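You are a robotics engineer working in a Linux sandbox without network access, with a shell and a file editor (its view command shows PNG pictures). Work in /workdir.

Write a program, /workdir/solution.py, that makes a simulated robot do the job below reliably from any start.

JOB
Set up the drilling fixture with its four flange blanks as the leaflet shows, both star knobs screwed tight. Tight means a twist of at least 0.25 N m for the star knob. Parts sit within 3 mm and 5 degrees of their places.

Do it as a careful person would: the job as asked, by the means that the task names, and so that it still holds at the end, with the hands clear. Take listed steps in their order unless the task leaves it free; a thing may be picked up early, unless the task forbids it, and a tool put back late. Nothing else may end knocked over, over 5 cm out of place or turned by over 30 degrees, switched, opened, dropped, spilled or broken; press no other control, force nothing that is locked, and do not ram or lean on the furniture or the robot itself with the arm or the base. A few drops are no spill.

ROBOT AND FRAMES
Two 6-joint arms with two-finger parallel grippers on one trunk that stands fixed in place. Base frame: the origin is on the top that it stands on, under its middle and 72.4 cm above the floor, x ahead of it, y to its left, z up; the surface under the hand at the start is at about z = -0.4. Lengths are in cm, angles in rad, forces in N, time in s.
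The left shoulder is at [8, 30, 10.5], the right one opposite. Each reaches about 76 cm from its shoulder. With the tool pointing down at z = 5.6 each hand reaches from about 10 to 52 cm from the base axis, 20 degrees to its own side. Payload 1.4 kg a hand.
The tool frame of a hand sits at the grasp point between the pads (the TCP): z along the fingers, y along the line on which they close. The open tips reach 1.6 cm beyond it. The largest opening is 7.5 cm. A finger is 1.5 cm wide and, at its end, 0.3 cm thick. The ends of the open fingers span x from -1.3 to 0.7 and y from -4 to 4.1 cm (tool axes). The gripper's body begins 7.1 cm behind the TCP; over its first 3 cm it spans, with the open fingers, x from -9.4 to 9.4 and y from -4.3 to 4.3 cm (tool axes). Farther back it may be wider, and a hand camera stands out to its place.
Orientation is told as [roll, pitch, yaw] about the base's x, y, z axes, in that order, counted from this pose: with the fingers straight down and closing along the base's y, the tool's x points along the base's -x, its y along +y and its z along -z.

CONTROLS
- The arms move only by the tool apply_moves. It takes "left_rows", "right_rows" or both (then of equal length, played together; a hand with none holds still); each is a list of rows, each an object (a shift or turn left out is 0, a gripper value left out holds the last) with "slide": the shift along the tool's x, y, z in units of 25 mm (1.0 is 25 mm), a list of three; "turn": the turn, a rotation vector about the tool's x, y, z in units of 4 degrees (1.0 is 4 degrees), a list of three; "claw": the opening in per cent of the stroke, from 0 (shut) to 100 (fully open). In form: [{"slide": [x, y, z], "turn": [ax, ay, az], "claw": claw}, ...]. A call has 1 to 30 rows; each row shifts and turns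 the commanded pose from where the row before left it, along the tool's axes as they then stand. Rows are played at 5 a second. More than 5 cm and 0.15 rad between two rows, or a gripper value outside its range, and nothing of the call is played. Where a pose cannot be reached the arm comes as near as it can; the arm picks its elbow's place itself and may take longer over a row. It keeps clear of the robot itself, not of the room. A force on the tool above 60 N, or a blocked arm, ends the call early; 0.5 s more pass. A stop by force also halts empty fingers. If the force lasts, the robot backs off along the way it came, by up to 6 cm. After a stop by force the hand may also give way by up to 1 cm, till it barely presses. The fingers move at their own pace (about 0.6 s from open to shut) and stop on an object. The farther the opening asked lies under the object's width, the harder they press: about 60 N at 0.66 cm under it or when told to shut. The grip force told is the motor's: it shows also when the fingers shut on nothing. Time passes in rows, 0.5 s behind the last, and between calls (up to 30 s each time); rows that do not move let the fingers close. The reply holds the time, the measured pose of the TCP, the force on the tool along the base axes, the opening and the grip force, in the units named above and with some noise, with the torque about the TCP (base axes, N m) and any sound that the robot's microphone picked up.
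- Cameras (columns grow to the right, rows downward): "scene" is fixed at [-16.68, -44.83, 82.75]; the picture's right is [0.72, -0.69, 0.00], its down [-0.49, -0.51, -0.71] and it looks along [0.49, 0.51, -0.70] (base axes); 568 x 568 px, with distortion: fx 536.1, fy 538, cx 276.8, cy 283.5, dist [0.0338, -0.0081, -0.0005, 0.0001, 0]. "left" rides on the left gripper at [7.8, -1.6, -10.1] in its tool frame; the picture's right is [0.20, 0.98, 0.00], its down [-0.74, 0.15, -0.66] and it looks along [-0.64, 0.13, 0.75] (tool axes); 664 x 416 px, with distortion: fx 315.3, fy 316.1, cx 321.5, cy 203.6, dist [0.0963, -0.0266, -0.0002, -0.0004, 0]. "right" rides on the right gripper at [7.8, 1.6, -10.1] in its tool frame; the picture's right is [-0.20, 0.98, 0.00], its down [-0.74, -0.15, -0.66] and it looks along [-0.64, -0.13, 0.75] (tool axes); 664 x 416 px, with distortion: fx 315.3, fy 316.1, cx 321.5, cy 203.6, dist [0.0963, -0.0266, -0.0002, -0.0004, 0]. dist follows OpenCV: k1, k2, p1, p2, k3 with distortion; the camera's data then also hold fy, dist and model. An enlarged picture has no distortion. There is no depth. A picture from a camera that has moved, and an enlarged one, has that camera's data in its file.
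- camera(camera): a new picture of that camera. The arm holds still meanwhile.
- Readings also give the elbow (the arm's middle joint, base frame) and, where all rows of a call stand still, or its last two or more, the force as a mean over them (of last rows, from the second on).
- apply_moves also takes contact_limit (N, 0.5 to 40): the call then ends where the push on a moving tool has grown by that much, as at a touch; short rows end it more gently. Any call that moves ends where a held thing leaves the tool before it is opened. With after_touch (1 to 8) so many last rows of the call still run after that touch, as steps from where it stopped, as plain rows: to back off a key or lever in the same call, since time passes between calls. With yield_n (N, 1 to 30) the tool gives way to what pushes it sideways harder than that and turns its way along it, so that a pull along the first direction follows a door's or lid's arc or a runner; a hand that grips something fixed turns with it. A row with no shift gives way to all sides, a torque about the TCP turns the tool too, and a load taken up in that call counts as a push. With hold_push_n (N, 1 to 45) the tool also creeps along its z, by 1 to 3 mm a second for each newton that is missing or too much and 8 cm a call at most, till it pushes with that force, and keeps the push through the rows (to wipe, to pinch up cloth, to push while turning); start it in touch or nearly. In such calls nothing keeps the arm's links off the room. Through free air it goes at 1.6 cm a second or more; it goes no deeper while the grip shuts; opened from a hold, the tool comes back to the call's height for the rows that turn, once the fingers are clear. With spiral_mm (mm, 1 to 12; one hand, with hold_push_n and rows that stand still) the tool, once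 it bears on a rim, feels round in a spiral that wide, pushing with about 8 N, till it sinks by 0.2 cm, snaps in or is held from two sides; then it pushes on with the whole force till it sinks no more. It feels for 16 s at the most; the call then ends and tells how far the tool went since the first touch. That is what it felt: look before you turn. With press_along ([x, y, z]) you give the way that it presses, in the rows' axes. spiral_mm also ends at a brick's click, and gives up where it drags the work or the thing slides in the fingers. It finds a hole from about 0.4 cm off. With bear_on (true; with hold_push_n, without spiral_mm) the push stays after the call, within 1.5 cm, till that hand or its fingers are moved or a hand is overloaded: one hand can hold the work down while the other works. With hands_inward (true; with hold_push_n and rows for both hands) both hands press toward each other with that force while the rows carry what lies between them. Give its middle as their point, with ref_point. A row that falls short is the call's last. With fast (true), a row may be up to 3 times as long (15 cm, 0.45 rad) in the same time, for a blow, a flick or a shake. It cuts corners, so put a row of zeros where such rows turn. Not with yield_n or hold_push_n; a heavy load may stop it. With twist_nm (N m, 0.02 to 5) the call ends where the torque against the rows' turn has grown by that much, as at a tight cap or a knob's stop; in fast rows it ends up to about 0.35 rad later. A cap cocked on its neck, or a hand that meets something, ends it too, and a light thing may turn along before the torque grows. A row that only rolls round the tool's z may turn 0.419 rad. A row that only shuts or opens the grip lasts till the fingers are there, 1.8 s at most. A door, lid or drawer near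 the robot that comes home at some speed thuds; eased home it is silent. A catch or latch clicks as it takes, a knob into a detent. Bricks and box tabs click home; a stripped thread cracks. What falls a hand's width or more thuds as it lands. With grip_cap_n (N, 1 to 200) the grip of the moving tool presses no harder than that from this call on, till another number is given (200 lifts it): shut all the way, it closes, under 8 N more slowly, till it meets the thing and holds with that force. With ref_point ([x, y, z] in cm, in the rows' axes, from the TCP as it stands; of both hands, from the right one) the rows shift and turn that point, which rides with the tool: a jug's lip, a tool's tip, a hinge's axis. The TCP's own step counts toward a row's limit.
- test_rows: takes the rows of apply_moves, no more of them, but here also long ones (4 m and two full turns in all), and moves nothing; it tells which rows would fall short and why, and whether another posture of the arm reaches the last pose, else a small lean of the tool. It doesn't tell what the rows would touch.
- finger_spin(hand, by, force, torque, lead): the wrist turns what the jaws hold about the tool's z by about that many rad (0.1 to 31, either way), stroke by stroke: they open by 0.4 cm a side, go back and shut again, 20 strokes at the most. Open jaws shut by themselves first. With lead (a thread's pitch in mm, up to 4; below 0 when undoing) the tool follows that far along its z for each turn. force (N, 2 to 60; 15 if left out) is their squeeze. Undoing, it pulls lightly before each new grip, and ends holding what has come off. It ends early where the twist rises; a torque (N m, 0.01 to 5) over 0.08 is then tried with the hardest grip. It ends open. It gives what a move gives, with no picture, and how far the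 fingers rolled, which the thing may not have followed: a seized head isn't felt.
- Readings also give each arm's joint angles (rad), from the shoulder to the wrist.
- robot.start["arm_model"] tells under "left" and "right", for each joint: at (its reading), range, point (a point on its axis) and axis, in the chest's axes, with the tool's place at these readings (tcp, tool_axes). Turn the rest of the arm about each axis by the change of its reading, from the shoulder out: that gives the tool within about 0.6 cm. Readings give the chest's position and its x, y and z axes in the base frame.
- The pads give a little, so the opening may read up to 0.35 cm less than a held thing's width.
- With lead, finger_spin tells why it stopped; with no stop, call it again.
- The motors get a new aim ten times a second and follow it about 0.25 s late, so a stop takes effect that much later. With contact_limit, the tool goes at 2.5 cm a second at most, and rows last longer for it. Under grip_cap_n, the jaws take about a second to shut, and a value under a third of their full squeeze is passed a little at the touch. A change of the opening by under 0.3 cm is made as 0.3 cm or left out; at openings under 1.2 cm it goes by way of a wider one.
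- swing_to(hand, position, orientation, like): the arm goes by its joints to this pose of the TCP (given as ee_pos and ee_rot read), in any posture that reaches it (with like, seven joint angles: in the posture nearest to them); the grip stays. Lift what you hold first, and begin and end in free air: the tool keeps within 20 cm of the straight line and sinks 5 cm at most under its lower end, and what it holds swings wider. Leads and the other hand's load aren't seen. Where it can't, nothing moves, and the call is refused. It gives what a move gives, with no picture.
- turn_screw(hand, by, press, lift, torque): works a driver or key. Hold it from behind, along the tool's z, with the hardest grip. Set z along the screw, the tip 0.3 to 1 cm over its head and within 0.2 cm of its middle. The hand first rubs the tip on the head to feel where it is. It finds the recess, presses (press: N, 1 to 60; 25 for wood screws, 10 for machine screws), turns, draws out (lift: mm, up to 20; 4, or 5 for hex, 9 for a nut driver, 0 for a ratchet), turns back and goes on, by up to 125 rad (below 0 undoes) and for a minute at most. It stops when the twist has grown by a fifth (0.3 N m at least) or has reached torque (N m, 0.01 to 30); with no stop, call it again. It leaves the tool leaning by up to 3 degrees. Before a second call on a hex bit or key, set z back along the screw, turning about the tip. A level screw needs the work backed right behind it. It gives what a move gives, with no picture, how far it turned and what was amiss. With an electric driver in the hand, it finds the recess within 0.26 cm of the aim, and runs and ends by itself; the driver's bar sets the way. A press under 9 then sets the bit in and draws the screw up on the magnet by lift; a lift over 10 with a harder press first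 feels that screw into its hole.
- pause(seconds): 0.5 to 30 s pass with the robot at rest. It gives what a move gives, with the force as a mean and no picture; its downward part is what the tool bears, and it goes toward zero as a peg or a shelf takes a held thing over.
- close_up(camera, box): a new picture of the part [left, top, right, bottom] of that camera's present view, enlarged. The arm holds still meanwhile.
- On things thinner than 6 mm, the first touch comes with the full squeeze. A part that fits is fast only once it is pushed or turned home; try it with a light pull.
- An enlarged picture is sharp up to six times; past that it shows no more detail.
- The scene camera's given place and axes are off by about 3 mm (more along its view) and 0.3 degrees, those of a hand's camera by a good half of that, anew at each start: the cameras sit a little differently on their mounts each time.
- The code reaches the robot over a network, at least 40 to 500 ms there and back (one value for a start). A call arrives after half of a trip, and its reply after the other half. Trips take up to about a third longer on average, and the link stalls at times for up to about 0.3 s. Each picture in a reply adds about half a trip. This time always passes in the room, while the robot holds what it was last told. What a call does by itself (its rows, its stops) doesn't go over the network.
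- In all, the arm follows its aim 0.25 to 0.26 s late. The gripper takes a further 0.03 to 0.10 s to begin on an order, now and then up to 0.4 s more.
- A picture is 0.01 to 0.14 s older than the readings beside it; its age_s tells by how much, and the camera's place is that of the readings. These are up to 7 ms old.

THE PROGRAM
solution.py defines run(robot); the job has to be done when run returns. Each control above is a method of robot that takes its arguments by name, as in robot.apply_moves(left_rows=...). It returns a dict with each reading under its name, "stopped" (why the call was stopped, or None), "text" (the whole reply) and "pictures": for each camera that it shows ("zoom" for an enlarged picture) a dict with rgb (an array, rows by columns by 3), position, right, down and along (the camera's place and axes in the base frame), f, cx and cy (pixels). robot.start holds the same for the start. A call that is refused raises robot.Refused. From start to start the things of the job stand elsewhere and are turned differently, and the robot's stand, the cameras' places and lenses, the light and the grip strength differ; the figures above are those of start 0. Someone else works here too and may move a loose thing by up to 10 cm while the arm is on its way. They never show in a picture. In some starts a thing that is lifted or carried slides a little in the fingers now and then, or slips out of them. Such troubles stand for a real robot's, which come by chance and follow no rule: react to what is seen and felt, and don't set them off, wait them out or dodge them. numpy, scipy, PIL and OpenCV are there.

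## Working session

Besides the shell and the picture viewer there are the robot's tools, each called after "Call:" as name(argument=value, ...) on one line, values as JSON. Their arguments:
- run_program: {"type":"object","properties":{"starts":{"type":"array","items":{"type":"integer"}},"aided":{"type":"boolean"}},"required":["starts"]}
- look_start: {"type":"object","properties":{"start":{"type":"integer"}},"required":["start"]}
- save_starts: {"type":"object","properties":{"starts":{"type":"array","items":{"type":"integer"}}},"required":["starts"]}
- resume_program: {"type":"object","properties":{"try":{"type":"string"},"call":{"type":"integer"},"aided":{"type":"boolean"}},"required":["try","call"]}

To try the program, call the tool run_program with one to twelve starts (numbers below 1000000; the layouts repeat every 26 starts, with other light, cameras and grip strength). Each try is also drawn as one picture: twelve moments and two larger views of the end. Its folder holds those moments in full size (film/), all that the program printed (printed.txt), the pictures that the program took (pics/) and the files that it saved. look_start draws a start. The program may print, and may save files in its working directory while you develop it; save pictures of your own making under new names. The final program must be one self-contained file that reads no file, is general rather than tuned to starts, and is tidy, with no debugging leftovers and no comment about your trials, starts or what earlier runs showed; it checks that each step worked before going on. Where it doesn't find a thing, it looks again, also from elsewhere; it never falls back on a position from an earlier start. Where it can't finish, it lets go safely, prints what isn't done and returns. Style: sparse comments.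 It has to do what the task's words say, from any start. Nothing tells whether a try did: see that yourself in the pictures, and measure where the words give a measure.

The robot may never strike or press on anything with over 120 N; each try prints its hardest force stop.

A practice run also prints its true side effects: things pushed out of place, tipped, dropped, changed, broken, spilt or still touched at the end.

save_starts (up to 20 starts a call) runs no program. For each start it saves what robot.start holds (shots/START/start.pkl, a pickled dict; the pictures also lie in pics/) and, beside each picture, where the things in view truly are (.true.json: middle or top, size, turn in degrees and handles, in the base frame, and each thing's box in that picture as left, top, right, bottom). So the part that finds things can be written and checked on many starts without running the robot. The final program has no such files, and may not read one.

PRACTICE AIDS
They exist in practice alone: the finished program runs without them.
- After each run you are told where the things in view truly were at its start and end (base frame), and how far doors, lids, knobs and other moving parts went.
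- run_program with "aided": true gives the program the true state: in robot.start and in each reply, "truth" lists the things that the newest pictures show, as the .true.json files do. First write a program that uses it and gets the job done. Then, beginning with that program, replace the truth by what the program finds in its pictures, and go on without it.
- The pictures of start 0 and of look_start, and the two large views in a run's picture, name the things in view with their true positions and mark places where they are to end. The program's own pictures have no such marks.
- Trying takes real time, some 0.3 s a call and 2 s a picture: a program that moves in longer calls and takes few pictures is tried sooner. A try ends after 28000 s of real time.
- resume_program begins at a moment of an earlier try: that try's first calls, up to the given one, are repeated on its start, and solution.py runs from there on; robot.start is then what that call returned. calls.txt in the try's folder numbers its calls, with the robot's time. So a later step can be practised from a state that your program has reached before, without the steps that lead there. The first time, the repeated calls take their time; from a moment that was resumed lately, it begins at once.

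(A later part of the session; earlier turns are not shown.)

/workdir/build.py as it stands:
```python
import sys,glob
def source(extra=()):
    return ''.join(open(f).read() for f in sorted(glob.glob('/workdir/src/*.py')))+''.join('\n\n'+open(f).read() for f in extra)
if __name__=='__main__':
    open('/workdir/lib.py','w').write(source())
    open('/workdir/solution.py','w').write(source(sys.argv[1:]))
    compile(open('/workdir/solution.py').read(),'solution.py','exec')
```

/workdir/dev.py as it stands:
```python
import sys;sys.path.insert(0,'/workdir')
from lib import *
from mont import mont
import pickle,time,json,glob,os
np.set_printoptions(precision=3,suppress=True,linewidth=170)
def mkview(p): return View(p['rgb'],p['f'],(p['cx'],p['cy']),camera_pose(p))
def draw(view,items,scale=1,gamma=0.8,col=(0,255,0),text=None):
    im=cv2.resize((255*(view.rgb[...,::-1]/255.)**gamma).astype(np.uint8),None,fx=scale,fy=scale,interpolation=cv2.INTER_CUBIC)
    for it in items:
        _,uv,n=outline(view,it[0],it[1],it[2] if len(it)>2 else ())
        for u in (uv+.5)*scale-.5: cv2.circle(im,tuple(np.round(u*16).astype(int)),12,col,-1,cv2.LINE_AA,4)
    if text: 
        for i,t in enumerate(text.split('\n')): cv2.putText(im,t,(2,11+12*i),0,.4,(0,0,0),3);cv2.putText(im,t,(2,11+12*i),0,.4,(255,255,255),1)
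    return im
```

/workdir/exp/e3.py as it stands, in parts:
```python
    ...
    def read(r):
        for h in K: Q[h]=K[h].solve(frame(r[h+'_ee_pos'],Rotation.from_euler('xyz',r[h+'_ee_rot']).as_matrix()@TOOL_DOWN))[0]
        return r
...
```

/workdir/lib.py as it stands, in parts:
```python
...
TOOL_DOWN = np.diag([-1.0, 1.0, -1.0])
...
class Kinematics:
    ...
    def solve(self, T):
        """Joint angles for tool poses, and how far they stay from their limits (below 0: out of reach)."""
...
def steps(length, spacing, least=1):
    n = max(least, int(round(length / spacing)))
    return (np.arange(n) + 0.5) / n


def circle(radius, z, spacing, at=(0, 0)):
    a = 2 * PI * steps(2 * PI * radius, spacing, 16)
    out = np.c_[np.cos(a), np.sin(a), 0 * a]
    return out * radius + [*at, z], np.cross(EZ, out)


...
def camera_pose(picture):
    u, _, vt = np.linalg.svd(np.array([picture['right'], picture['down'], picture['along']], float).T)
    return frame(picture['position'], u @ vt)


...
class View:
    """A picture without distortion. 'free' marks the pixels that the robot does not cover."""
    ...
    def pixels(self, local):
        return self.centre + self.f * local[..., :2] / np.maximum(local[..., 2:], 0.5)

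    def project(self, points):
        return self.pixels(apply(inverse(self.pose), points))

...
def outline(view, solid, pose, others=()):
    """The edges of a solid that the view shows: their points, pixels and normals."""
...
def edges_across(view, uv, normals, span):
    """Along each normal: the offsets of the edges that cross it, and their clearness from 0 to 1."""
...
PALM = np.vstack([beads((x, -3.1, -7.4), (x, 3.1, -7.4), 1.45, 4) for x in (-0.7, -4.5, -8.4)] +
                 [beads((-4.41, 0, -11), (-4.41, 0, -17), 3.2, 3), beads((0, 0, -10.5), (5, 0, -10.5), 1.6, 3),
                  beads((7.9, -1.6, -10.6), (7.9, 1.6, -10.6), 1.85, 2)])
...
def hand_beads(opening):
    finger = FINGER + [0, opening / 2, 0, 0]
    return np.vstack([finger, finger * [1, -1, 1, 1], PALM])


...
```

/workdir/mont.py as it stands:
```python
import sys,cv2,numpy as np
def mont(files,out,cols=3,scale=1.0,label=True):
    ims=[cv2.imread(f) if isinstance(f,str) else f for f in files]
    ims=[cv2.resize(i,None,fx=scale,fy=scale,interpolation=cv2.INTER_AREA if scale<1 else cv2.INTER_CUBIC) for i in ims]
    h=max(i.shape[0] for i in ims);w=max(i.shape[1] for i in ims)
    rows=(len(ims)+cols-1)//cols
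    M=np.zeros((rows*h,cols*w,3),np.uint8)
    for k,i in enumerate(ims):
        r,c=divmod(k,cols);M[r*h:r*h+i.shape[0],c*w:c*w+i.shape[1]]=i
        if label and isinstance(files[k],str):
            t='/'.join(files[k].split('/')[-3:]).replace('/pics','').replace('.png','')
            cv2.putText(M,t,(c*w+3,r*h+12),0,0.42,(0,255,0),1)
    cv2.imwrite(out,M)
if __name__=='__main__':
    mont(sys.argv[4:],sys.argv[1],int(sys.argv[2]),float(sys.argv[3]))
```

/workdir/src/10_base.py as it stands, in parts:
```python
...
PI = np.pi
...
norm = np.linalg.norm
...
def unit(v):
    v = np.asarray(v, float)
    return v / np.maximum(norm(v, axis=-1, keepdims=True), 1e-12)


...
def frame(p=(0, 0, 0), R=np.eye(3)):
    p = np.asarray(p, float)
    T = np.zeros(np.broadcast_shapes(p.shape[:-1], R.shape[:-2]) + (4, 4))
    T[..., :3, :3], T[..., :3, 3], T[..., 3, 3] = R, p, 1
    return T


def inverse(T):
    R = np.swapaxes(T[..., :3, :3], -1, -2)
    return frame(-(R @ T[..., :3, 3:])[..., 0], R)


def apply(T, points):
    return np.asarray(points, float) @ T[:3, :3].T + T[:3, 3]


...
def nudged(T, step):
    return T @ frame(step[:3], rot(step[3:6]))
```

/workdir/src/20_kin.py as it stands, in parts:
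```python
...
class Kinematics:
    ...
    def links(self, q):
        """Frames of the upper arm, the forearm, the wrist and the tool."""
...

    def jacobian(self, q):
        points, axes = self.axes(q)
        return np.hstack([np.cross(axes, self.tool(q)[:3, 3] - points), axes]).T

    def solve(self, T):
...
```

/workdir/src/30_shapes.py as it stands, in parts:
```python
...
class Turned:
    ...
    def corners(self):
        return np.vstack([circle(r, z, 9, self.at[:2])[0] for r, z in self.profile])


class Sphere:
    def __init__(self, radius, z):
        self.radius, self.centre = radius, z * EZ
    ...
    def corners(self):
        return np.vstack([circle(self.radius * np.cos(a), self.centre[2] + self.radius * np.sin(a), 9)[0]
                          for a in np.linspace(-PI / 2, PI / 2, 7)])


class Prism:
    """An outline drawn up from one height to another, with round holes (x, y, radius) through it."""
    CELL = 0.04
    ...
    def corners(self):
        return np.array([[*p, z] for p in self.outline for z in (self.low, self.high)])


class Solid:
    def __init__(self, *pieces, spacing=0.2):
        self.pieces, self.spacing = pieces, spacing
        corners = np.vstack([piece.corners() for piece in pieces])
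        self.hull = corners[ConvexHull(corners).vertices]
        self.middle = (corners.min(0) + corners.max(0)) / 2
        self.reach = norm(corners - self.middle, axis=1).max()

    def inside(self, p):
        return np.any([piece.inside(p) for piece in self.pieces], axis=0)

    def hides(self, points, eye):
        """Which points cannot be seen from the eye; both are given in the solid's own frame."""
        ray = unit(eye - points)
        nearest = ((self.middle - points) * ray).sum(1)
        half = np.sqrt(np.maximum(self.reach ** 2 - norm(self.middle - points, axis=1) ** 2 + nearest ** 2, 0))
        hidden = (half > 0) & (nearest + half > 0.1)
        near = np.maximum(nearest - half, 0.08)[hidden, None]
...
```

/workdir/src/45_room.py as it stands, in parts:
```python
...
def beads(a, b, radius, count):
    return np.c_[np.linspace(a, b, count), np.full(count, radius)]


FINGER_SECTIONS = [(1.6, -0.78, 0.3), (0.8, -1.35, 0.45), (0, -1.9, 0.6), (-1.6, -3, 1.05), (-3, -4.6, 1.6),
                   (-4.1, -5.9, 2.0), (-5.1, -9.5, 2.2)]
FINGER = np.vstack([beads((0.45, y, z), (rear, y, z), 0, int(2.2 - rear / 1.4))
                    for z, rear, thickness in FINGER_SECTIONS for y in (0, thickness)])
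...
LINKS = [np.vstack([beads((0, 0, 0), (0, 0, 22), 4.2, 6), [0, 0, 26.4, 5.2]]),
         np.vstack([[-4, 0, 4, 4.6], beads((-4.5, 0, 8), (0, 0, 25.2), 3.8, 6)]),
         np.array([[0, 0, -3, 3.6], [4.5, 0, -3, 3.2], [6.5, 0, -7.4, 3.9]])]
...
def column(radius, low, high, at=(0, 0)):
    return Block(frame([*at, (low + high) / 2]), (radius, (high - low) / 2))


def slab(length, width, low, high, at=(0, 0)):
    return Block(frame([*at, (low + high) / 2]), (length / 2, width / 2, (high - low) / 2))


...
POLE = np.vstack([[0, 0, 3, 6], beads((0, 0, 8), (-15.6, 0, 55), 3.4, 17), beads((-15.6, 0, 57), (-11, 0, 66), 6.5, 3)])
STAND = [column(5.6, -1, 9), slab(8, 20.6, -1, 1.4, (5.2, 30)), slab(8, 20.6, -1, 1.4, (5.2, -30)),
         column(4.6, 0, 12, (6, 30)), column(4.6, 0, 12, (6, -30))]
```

View /tmp/b.png

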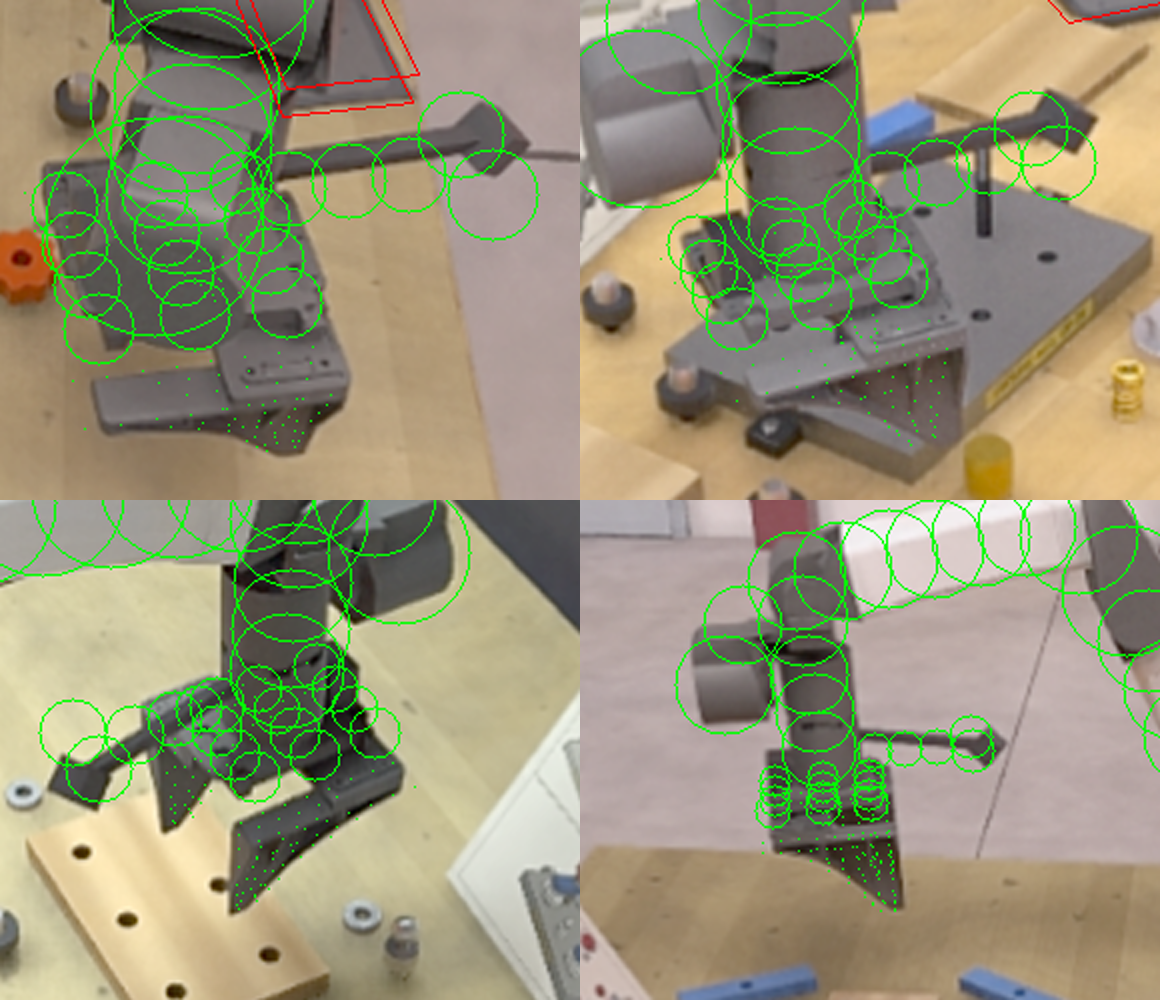

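```bash
cd /workdir && sed -i 's/slab(8, 20.6, -1, 1.4, (5.2, 30)), slab(8, 20.6, -1, 1.4, (5.2, -30))/slab(9, 22, -1, 1, (5.2, 30)), slab(9, 22, -1, 1, (5.2, -30))/; s/np.vstack(\[\[-4, 0, 4, 4.6\], beads/np.vstack([[-5, 0, 5, 5], beads/' src/45_room.py && python build.py exp/e3.py && python -c "import matplotlib" ; ls runs/007_start0 runs/008_start15; cat > t_b.py <<'E'
from dev import *
st,log=pickle.load(open('runs/009_start15/log.pkl','rb'))
E=[e for e in log if e['tag'] in('small','big')]
print({k:v for k,v in E[3]['r'].items() if 'right' not in k and k!='text'});print(E[3]['r']['text'][:1500])
p=[e for e in log if e['tag']=='own'][0]['pic'];print({k:v for k,v in p.items() if k!='rgb'},p['rgb'].shape)
ims=[]
for j in range(6):
    im=np.full((300,500,3),255,np.uint8);cv2.line(im,(0,150),(500,150),(200,200,200));
    for x in range(-3,4): cv2.line(im,(250+x*70,0),(250+x*70,300),(200,200,200))
    for e in E[:60]:
        for h,c in(('left',(255,0,0)),('right',(0,0,255))):
            if e['tag']=='small': cv2.circle(im,(int(250+7000*(e['c1'][h]-e['q0'][h])[j]),int(150-7000*(e['q1'][h]-e['q0'][h])[j])),2,c,-1)
    ims.append(im)
mont(ims,'/tmp/a.png',3,1)
E
python t_b.py
```

```text
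runs/007_start0:
calls.txt
film
film.png
pics
printed.txt
solution.py

runs/008_start15:
calls.txt
film
film.png
pics
printed.txt
solution.py
{'stopped': None, 'time': 25.5, 'left_ee_pos': [31.39, 43.16, 11.37], 'left_ee_rot': [0.005, -0.264, -0.021], 'left_contact_force': [-0.1, 0.5, -2.4], 'left_torque': [0.0, 0.04, 0.0], 'left_opening': 7.5, 'left_grasp_force': 0.1, 'left_joint angles': [-0.476, -0.016, 0.0, 1.873, 1.051, 1.45, -0.483], 'left_elbow': [7.41, 30.7, 36.91], "left joints allow a turn about the tool's z of": [1.571, -2.618], 'chest position': [0.02, -0.0, 10.49], 'chest axes': [[1.0, 0.0, 0.0], [0.0, 1.0, 0.0], [0.0, 0.0, 1.0]], 'pictures': {}}
time: 25.5
left_ee_pos: [31.39, 43.16, 11.37]
left_ee_rot: [0.005, -0.264, -0.021]
left_contact_force: [-0.1, 0.5, -2.4]
left_torque: [0.0, 0.04, 0.0]
left_opening: 7.5
left_grasp_force: 0.1
left_joint angles: [-0.476, -0.016, 0.0, 1.873, 1.051, 1.45, -0.483]
left_elbow: [7.41, 30.7, 36.91]
right_ee_pos: [29.31, -40.89, 12.36]
right_ee_rot: [0.021, -0.215, 0.056]
right_contact_force: [2.2, -1.4, 1.9]
right_torque: [0.09, 0.02, -0.01]
right_opening: 0.0
right_grasp_force: 37.4
right_joint angles: [-0.435, -0.075, 0.0, 1.887, 1.15, 1.452, -0.482]
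right_elbow: [6.0, -30.01, 36.79]
left joints allow a turn about the tool's z of: [1.571, -2.618]
right joints allow a turn about the tool's z of: [2.793, -1.571]
chest position: [0.02, -0.0, 10.49]
chest axes: [[1.0, 0.0, 0.0], [0.0, 1.0, 0.0], [0.0, 0.0, 1.0]]
{'position': array([ 22.54, -50.67,  20.74]), 'right': array([ 0.906,  0.251, -0.34 ]), 'down': array([ 0.421, -0.612,  0.669]), 'along': array([-0.04, -0.75, -0.66]), 'f': 326.3, 'cx': 323.2, 'cy': 203.2, 'age_s': 0.032} (415, 664, 3)Traceback (most recent call last):
  File "<string>", line 1, in <module>
    import matplotlib
ModuleNotFoundError: No module named 'matplotlib'
```

View /tmp/a.png

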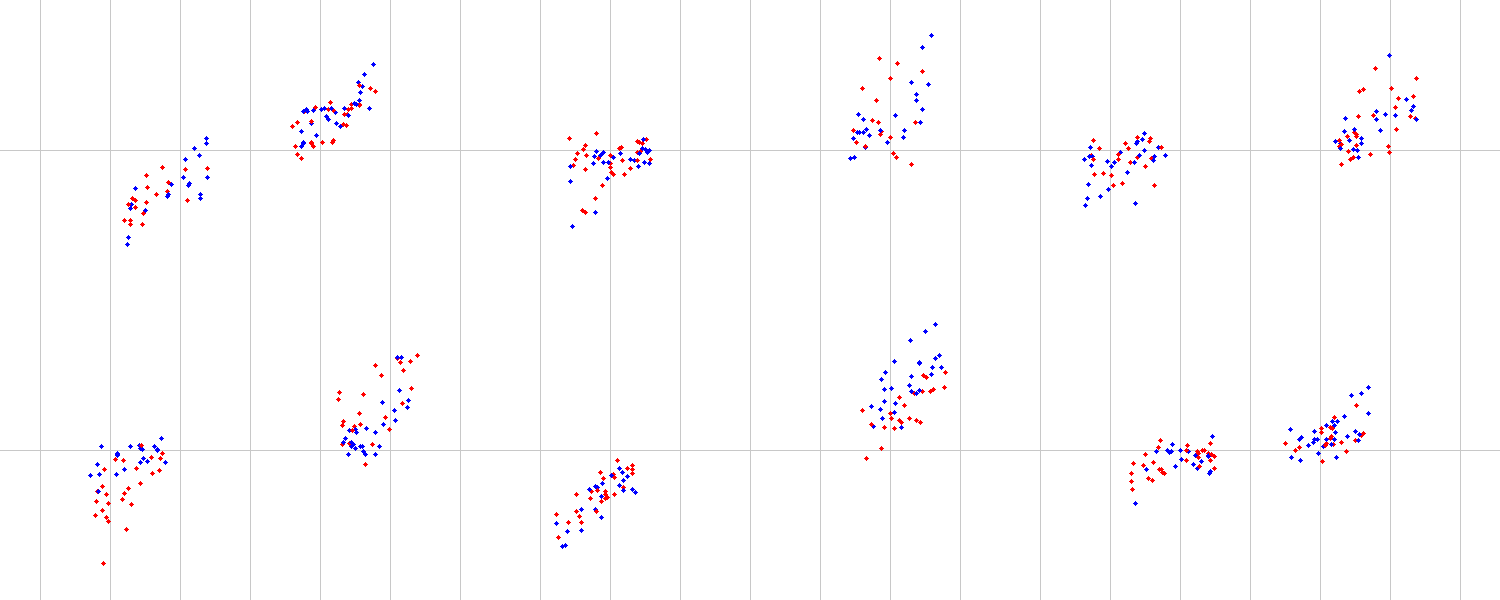

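```bash
cd /workdir && cat > t_b.py <<'E'
from dev import *
st,log=pickle.load(open('runs/009_start15/log.pkl','rb'))
ims=[]
for e in [e for e in log if e['tag']=='own'][1:3]:
    h='right';r=e['r'];v=mkview(e['pic']);E=frame(r[h+'_ee_pos'],Rotation.from_euler('xyz',r[h+'_ee_rot']).as_matrix()@TOOL_DOWN)
    im=draw(v,[],2.5,.5);print(inverse(E)@v.pose,r[h+'_opening'])
    for u in v.project(apply(E,hand_beads(r[h+'_opening'])[:-len(PALM),:3])): cv2.circle(im,tuple(((u+.5)*2.5).astype(int)),2,(0,255,0),-1)
    ims.append(im[250:])
mont(ims,'/tmp/a.png',1,1)
E
python t_b.py
```

```text
[[-0.204 -0.738 -0.644  7.812]
 [ 0.979 -0.153 -0.135  1.581]
 [ 0.001 -0.657  0.753 -9.941]
 [ 0.     0.     0.     1.   ]] 7.5
[[-0.204 -0.739 -0.642  7.776]
 [ 0.979 -0.156 -0.132  1.579]
 [-0.002 -0.656  0.755 -9.958]
 [ 0.     0.     0.     1.   ]] 0.0
```

View /tmp/a.png

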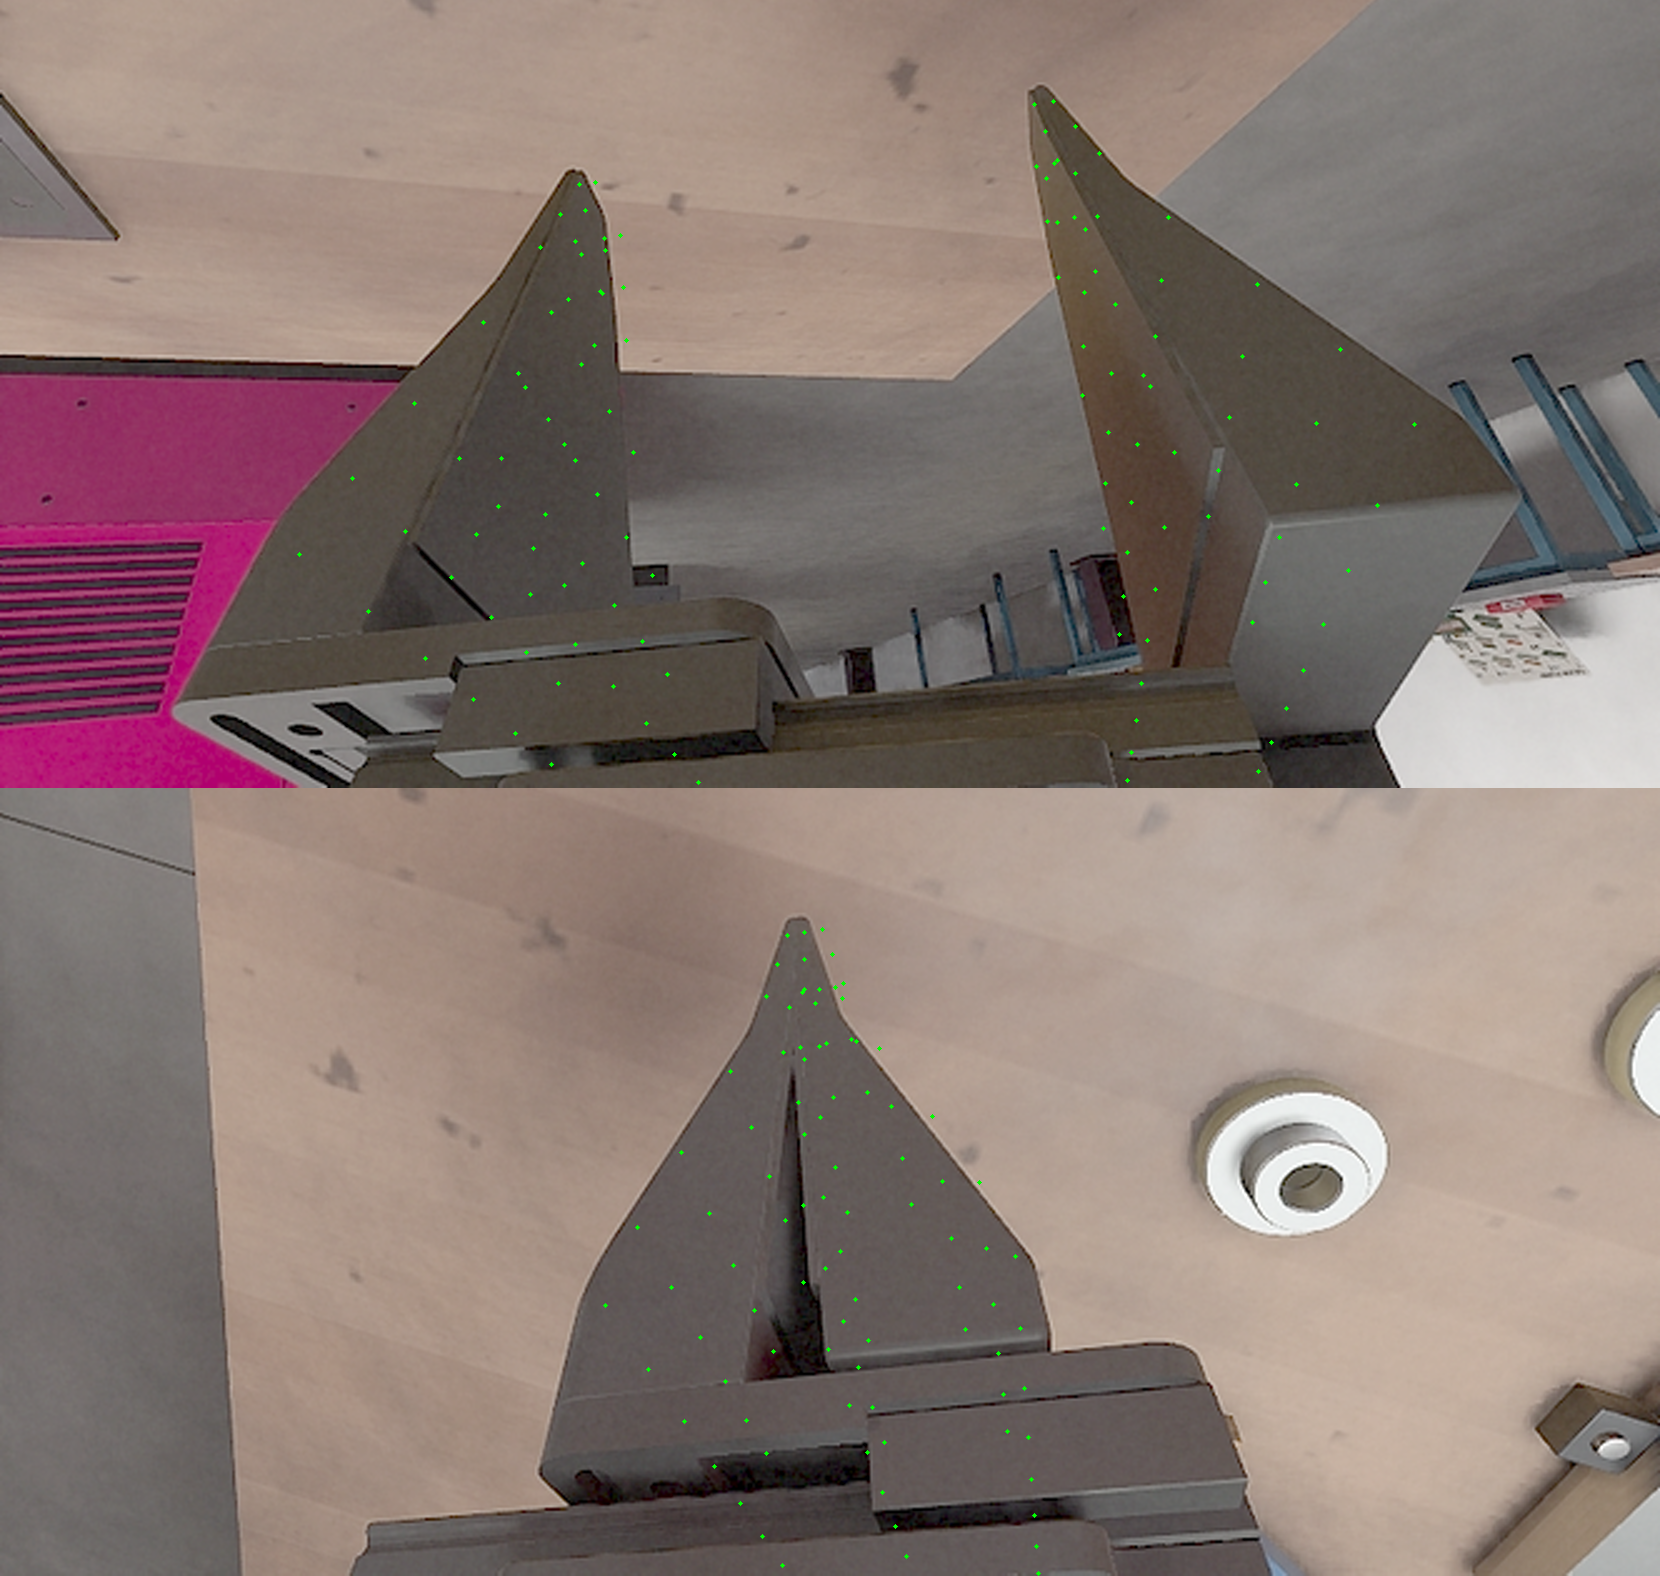

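```bash
cd /workdir && cat >> dev.py <<'E'
def rawview(S):
    K=np.array([[S['f'],0,S['cx']],[0,S['fy'],S['cy']],[0,0,1]]);K2=K.copy();K2[1,1]=K[0,0]
    return View(cv2.undistort(S['rgb'],K,np.array(S['dist']),None,K2),S['f'],(S['cx'],S['cy']),camera_pose(S))
def eepose(r,h): return frame(r[h+'_ee_pos'],Rotation.from_euler('xyz',r[h+'_ee_rot']).as_matrix()@TOOL_DOWN)
E
cat > t_fing.py <<'E'
from dev import *
D=[]
for s in sorted(os.listdir('shots'),key=int):
    st=pickle.load(open(f'shots/{s}/start.pkl','rb'))
    for h in('left','right'):
        v=rawview(st['pictures'][h]);v.pose=inverse(eepose(st,h))@v.pose;D.append([v,st[h+'_opening'],np.zeros(6),s,h])
def model(p,op):
    tx,y0,y1,z1,y2,z2,r0,r1,r2,fx=p
    lines=[[(tx,y0,1.6),(tx+.02,y1,z1),(fx,y2,z2)],[(tx,y0,1.6),(tx,0,1.6),(r0,0,1.6),(r1,0,-.6),(r2,.2,-3)]]
    P=[];A=[]
    for sd in(1,-1):
        for l,ns in zip(lines,([12,16],[3,8,14,10])):
            l=(np.array(l)+[0,op/2,0])*[1,sd,1]
            for a,b,n in zip(l,l[1:],ns): P.append(a+steps(n,1)[:,None]*(b-a));A.append(np.tile(unit(b-a),(n,1)))
    return np.vstack(P),np.vstack(A)
p=np.array([.5,.2,.7,-.1,2.5,-3.9,-.6,-2,-4.3,.6])
for width in (6,4,3,2,1.5,1,1,1,1):
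    H=np.eye(10)*4;g=np.zeros(10);sc=[]
    for d in D:
        v,op,x=d[:3]
        f=lambda x,p:v.pixels(apply(inverse(nudged(v.pose,x)),model(p,op)[0]))
        P,A=model(p,op);uv=f(x,p);n=unit((v.pixels(apply(inverse(nudged(v.pose,x)),P+.01*A))-uv)[:,::-1]*[1,-1])
        J=np.array([((f(x+1e-4*e[:6],p+1e-4*e[6:])-uv)*n).sum(1)/1e-4 for e in np.eye(16)]).T
        off,cl=edges_across(v,uv,n,2.5*width+1);w=cl*np.exp(-.5*(off/width)**2);b=w.argmax(1);i=np.arange(len(b));w,off=w[i,b],off[i,b];sc.append(w.mean())
        W=J.T*w/(1.5*width)**2;I=W@J;r=W@off;pr=np.array([.15]*3+[.003]*3)**-2.;I[:6,:6]+=np.diag(pr);r[:6]-=pr*x
        K=np.linalg.inv(I[:6,:6]);H+=I[6:,6:]-I[6:,:6]@K@I[:6,6:];g+=r[6:]-I[6:,:6]@K@r[:6];d[5:]=[K@r[:6],K@I[:6,6:]]
    dp=np.linalg.solve(H,g);p=p+dp
    for d in D: d[2]=d[2]+d[5]-d[6]@dp
    print(width,p,np.percentile(sc,[0,10,50]))
X=np.array([d[2] for d in D]);print(X.mean(0),X.std(0),np.sqrt(np.diag(K)));print(np.std([d[0].pose[:3,3] for d in D[::2]],0),np.mean([d[0].pose[:3,3] for d in D[::2]],0))
for d in D:
    if d[3] in('0','5'): print(d[3:5],d[2])
ims=[]
for i in np.argsort(sc)[[0,1,40,70]]:
    v,op,x=D[i][:3];im=draw(v,[],2,.5)
    for u in v.pixels(apply(inverse(nudged(v.pose,x)),model(p,op)[0])): cv2.circle(im,tuple(((u+.5)*2).astype(int)),1,(0,255,0),-1)
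    ims.append(im[200:650,250:1100])
mont(ims,'/tmp/a.png',2,1)
E
python t_fing.py; python t_cal2.py | tail -32 | cut -c1-150
```

```text
6 [ 0.579  0.229  0.812 -0.94   2.956 -3.697 -0.497 -2.242 -4.55  -0.042] [0.526 0.656 0.76 ]
4 [ 0.588  0.262  0.794 -1.252  3.163 -3.455 -0.487 -2.263 -4.573 -0.394] [0.651 0.74  0.824]
3 [ 0.597  0.258  0.797 -1.365  3.087 -3.572 -0.498 -2.269 -4.583 -0.316] [0.698 0.813 0.879]
2 [ 0.606  0.252  0.798 -1.379  2.992 -3.721 -0.512 -2.277 -4.593 -0.197] [0.748 0.819 0.87 ]
1.5 [ 0.611  0.25   0.792 -1.358  2.901 -3.843 -0.521 -2.28  -4.599 -0.093] [0.741 0.82  0.861]
1 [ 0.615  0.249  0.779 -1.313  2.81  -3.95  -0.526 -2.284 -4.602  0.007] [0.694 0.767 0.831]
1 [ 0.615  0.251  0.77  -1.278  2.698 -4.063 -0.528 -2.284 -4.603  0.121] [0.72  0.788 0.84 ]
1 [ 0.615  0.252  0.763 -1.254  2.581 -4.165 -0.529 -2.284 -4.603  0.236] [0.729 0.786 0.85 ]
1 [ 0.615  0.253  0.759 -1.239  2.47  -4.249 -0.529 -2.283 -4.603  0.342] [0.741 0.793 0.857]
[ 0.04  -0.045  0.054  0.     0.    -0.   ] [0.091 0.112 0.18  0.001 0.001 0.001] [0.041 0.036 0.031 0.003 0.003 0.002]
[0.016 0.017 0.014] [  7.742  -1.618 -10.176]
['0', 'left'] [ 0.09  -0.114  0.439  0.     0.    -0.002]
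['0', 'right'] [ 0.056 -0.053 -0.214 -0.    -0.    -0.001]
['5', 'left'] [ 0.011 -0.151  0.024  0.     0.    -0.001]
['5', 'right'] [-0.098  0.201  0.196 -0.001 -0.001 -0.   ]
5 r ['off', 'tq', 'sg'] chi 9.98 tcp [0.12 0.08 0.06] deg [0.16 0.38 0.72] q [0.25 0.28 0.25 0.21 0.38 0.71]
5 r ['off', 'tq', 'dir'] chi 2.77 tcp [0.1  0.06 0.04] deg [0.14 0.27 0.26] q [0.18 0.26 0.24 0.21 0.24 0.28]
5 r ['off', 'tq', 'lin'] chi 8.84 tcp [0.12 0.09 0.06] deg [0.18 0.38 0.64] q [0.27 0.24 0.23 0.21 0.4  0.66]
5 r ['off', 'tq', 'sin', 'cos'] chi 8.71 tcp [0.11 0.09 0.06] deg [0.17 0.37 0.64] q [0.28 0.26 0.26 0.22 0.39 0.66]
0 l ['off', 'tq', 'sg', 'dir'] chi 1.6 tcp [0.1  0.08 0.1 ] deg [0.2  0.31 0.23] q [0.32 0.33 0.45 0.35 0.39 0.33]
    mount [0.08 0.01 0.35] [-0.03 -0.04 -0.08] plate [-0.2   1.44 -0.09] -0.15 
    off [ 0.16 -0.48  0.15 -1.35 -0.65  1.58] 
    tq [ 0.    0.11  0.07  0.37 -0.42 -0.16] 
    sg [ 0.   -0.48  0.15 -0.83  0.38  0.  ] 
    dir [-0.09 -0.03 -0.03 -0.03 -0.13 -0.33]
0 r ['off', 'tq', 'sg', 'dir'] chi 2.02 tcp [0.19 0.12 0.12] deg [0.28 0.27 0.23] q [0.32 0.42 0.72 0.47 0.34 0.29]
    mount [ 0.12 -0.18  0.07] [ 0.01 -0.06 -0.07] plate [-0.44  0.15 -0.37] -0.01 
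    off [-0.06  0.03  0.39  0.44  0.07 -3.23] 
    tq [-0.    0.01 -0.04  0.57  1.45  0.35] 
    sg [ 0.    0.03  0.39  0.44 -0.11 -0.1 ] 
    dir [-0.08  0.05  0.01 -0.11 -0.06 -0.28]
15 l ['off', 'tq', 'sg', 'dir'] chi 4.64 tcp [0.15 0.12 0.09] deg [0.21 0.28 0.27] q [0.23 0.64 1.23 0.8  0.24 0.34]
15 r ['off', 'tq', 'sg', 'dir'] chi 2.56 tcp [0.09 0.05 0.07] deg [0.19 0.25 0.24] q [0.24 0.15 0.22 0.21 0.32 0.3 ]
1 l ['off', 'tq', 'sg', 'dir'] chi 1.26 tcp [0.06 0.06 0.07] deg [0.1  0.17 0.12] q [0.12 0.19 0.37 0.31 0.13 0.14]
1 r ['off', 'tq', 'sg', 'dir'] chi 1.38 tcp [0.09 0.08 0.08] deg [0.2  0.24 0.16] q [0.27 0.39 0.48 0.32 0.28 0.29]
5 l ['off', 'tq', 'sg', 'dir'] chi 4.04 tcp [0.09 0.11 0.11] deg [0.2  0.2  0.32] q [0.19 0.22 0.45 0.35 0.19 0.41]
    mount [ 0.08  0.09 -0.3 ] [-0.21  0.08  0.04] plate [ 0.22 -1.18  0.93] 0.32 
    off [-0.05 -0.09 -1.45  2.54  0.82 -0.28] 
    tq [ 0.    0.05  0.44 -0.21  0.   -0.03] 
    sg [-0.   -0.09 -1.45  2.54  0.12  0.45] 
    dir [-0.09  0.03  0.02 -0.11 -0.29 -0.69]
5 r ['off', 'tq', 'sg', 'dir'] chi 2.65 tcp [0.09 0.06 0.04] deg [0.14 0.26 0.27] q [0.18 0.25 0.23 0.2  0.24 0.27]
    mount [0.02 0.36 0.04] [ 0.13 -0.04 -0.05] plate [0.38 0.68 0.49] 0.15 
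    off [-0.71 -0.   -0.35  0.42  1.26  1.93] 
    tq [ 0.    0.04 -0.01  0.22  0.31  0.12] 
    sg [ 0.   -0.   -0.35  0.18  0.07 -0.23] 
    dir [-0.09 -0.01 -0.03 -0.08 -0.3  -0.83]
```

View /tmp/a.png

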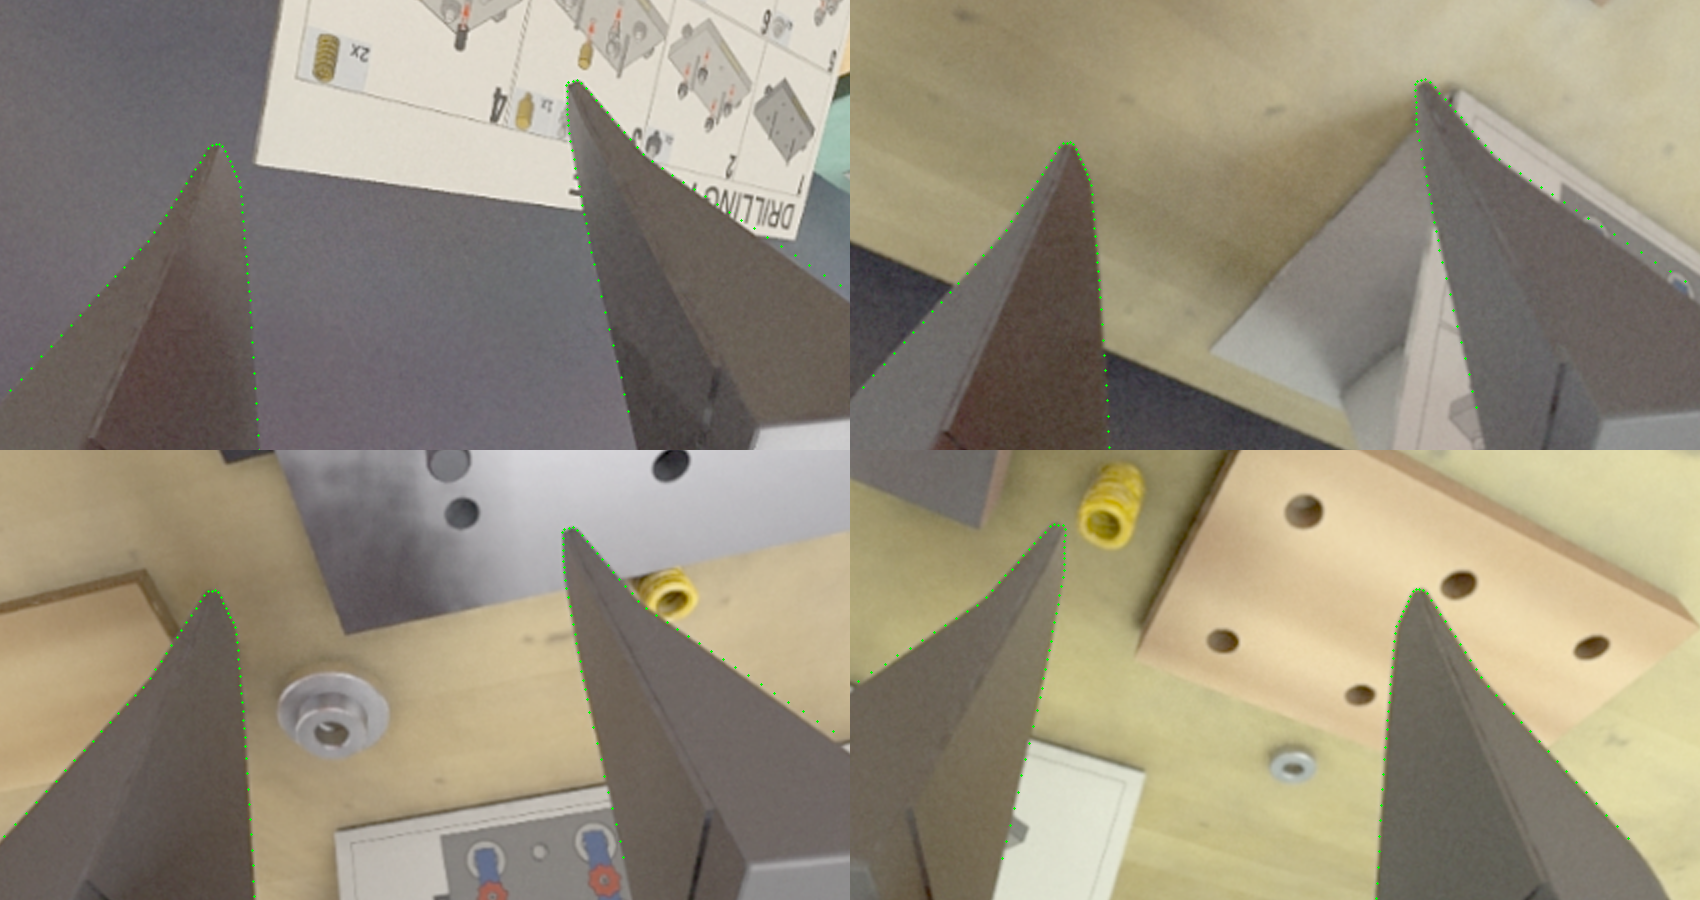

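```bash
cd /workdir && sed -i 's/^p=np.array.*/p=np.array([.6,.25,.75,-1.2,1.95,-3.6,-.53,-2.28,-4.6,.62])/; s/for width in (6,4,3,2,1.5,1,1,1,1)/for width in (4,3,2,1.5,1,1,1,1,1,1)/; s/    dp=np.linalg.solve(H,g);p=p+dp/    H[9,9]+=1e6;H[5,5]+=1e6;dp=np.linalg.solve(H,g)*(width<2);p=p+dp/' t_fing.py && python t_fing.py | tail -9; python - <<'E'
import sys;sys.path.insert(0,'/workdir')
from dev import *
for s in (0,8,13,24):
    st=pickle.load(open(f'shots/{s}/start.pkl','rb'))
    print([ (inverse(eepose(st,h))@camera_pose(st['pictures'][h]))[:3,3] for h in('left','right')])
E
```

```text
1 [ 0.568  0.259  0.733 -1.112  1.739 -3.6   -0.568 -2.324 -4.641  0.621] [0.527 0.872 0.932]
1 [ 0.568  0.259  0.733 -1.112  1.739 -3.6   -0.568 -2.324 -4.641  0.621] [0.516 0.873 0.932]
1 [ 0.569  0.259  0.733 -1.112  1.739 -3.6   -0.568 -2.324 -4.641  0.621] [0.515 0.872 0.932]
[ 0.038 -0.013  0.075  0.     0.    -0.   ] [0.09  0.115 0.175 0.001 0.001 0.001] [0.04  0.033 0.031 0.003 0.003 0.002]
[0.016 0.017 0.014] [  7.742  -1.618 -10.176]
['0', 'left'] [ 0.085 -0.078  0.464  0.    -0.    -0.003]
['0', 'right'] [ 0.064 -0.018 -0.19  -0.     0.    -0.001]
['5', 'left'] [ 0.006 -0.118  0.048  0.    -0.    -0.001]
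['5', 'right'] [-0.091  0.231  0.22  -0.001 -0.001 -0.   ]
[array([  7.75 ,  -1.645, -10.177]), array([ 7.784,  1.567, -9.953])]
[array([  7.748,  -1.628, -10.174]), array([ 7.748,  1.547, -9.959])]
[array([  7.746,  -1.59 , -10.167]), array([ 7.76 ,  1.536, -9.968])]
[array([  7.749,  -1.624, -10.187]), array([ 7.729,  1.532, -9.965])]
```

```bash
cd /workdir && python - <<'E'
import re
def sub(f,a,b,n=1):
    s=open(f).read();assert a in s,(f,a);open(f,'w').write(s.replace(a,b,n))
open('ed.py','w').write('''def sub(f,a,b,n=1):
    import glob
    f=glob.glob('/workdir/src/'+f+'*')[0] if f[0].isdigit() else f
    s=open(f).read();assert a in s,(f,a);open(f,'w').write(s.replace(a,b,n))
def between(f,a,b,new):
    """replaces from the start of a up to (not including) b"""
    import glob
    f=glob.glob('/workdir/src/'+f+'*')[0] if f[0].isdigit() else f
    s=open(f).read();i=s.index(a);j=s.index(b,i+1) if b else len(s);open(f,'w').write(s[:i]+new+s[j:])
''')
import os
os.rename('src/45_room.py','src/25_clear.py')
sub('src/25_clear.py','''[(1.6, -0.78, 0.3), (0.8, -1.35, 0.45), (0, -1.9, 0.6), (-1.6, -3, 1.05), (-3, -4.6, 1.6),
                   (-4.1, -5.9, 2.0), (-5.1, -9.5, 2.2)]''','''[(1.6, -0.7, 0.3), (0.8, -1.3, 0.42), (0, -1.9, 0.56), (-1.1, -2.8, 0.75), (-2.6, -4.3, 1.35),
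                   (-4.1, -5.9, 2.0), (-5.1, -9.5, 2.4)]''')
sub('src/25_clear.py','beads((0.45, y, z)','beads((0.6, y, z)')
sub('src/30_shapes.py','''        return np.vstack([circle(r, z, 9, self.at[:2])[0] for r, z in self.profile])
''','''        return np.vstack([circle(r, z, 9, self.at[:2])[0] for r, z in self.profile])

    def blocks(self):
        return [column(max(a[0], b[0]), a[1], b[1]) for a, b in zip(self.profile, self.profile[1:]) if b[1] > a[1] + 0.2]
''')
sub('src/30_shapes.py','''                          for a in np.linspace(-PI / 2, PI / 2, 7)])
''','''                          for a in np.linspace(-PI / 2, PI / 2, 7)])

    def blocks(self):
        return [column(self.radius, self.centre[2] - self.radius, self.centre[2] + self.radius)]
''')
sub('src/30_shapes.py','''        return np.array([[*p, z] for p in self.outline for z in (self.low, self.high)])
''','''        return np.array([[*p, z] for p in self.outline for z in (self.low, self.high)])

    def blocks(self):
        if len(self.outline) > 4:
            return [column(norm(self.outline, axis=1).max(), self.low, self.high)]
        return [slab(*np.ptp(self.outline, axis=0), self.low, self.high, self.outline.mean(0))]


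class Ridges:
    """Lines that show from every side."""

    def __init__(self, lines, spacing):
        pairs = [(np.array(a), np.array(b)) for line in lines for a, b in zip(line, line[1:])]
        shares = [steps(norm(b - a), spacing, 3)[:, None] for a, b in pairs]
        self.points = np.vstack([a + s * (b - a) for (a, b), s in zip(pairs, shares)])
        self.along = np.vstack([unit(b - a) + 0 * s for (a, b), s in zip(pairs, shares)])

    def edges(self, eye):
        return self.points, self.along
''')
sub('src/30_shapes.py','''        self.reach = norm(corners - self.middle, axis=1).max()
''','''        self.reach = norm(corners - self.middle, axis=1).max()
        self.blocks = [block for piece in pieces for block in piece.blocks()]
''')
sub('src/20_kin.py','''    def jacobian(self, q):
        points, axes = self.axes(q)
        return np.hstack([np.cross(axes, self.tool(q)[:3, 3] - points), axes]).T
''','''    def jacobian(self, q, point):
        points, axes = self.axes(q)
        return np.hstack([np.cross(axes, point - points), axes]).T

    def weight_torques(self, q):
        upper, fore, wrist, tool = self.links(q)
        points, axes = self.axes(q)
        centres = [apply(upper, (0, 0, 13)), apply(fore, (0, 0, 13)), apply(wrist, (2, 0, -5)),
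                   apply(tool, (-4.41, 0, -13)), apply(tool, (-3.9, 0, -7))]
        arms = np.array(centres)[:, None] - points
        moments = np.tril(arms[..., 0] * axes[:, 1] - arms[..., 1] * axes[:, 0], 1)
        return 0.0981 * np.array([1.3, 1.0, 0.45, 0.35, 0.7]) @ moments
''')
E
cat > t_b.py <<'E'
from dev import *
ims=[]
for s in (0,2,4,9,13,14,17,19,21,22,24,25):
    st=pickle.load(open(f'shots/{s}/start.pkl','rb'));v=rawview(st['pictures']['scene'])
    T=[t for c in('scene','left','right') for t in json.load(open(f'shots/{s}/pics/000_{c}.true.json'))['things']]
    print(s,{(t['name'],tuple(t['size'])) for t in T if 'rest' in t['name'] or 'rack' in t['name']},end=' ')
for s in os.listdir('shots'):
    T=[t for c in('scene','left','right') for t in json.load(open(f'shots/{s}/pics/000_{c}.true.json'))['things']]
    ims+=[(t['name'],tuple(t['size'])) for t in T if t['tilt']==0]
import collections;print(sorted(collections.Counter(ims).items()))
E
python build.py exp/e3.py; python t_b.py
```

```text
0 set() 2 set() 4 set() 9 set() 13 set() 14 set() 17 set() 19 set() 21 set() 22 set() 24 set() 25 set() [(('brass setting puck', (2.6, 2.6, 3.9)), 108), (('bridge clamp', (12.0, 2.6, 1.9)), 231), (('flange blank', (5.2, 5.2, 2.2)), 486), (('lift spring', (1.9, 1.9, 3.2)), 240), (('locating pin', (3.1, 3.1, 3.7)), 393), (('star knob', (4.1, 4.1, 2.4)), 84), (('thick washer', (2.5, 2.5, 0.8)), 231), (('tooling ball', (2.2, 2.2, 5.2)), 111)]
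```

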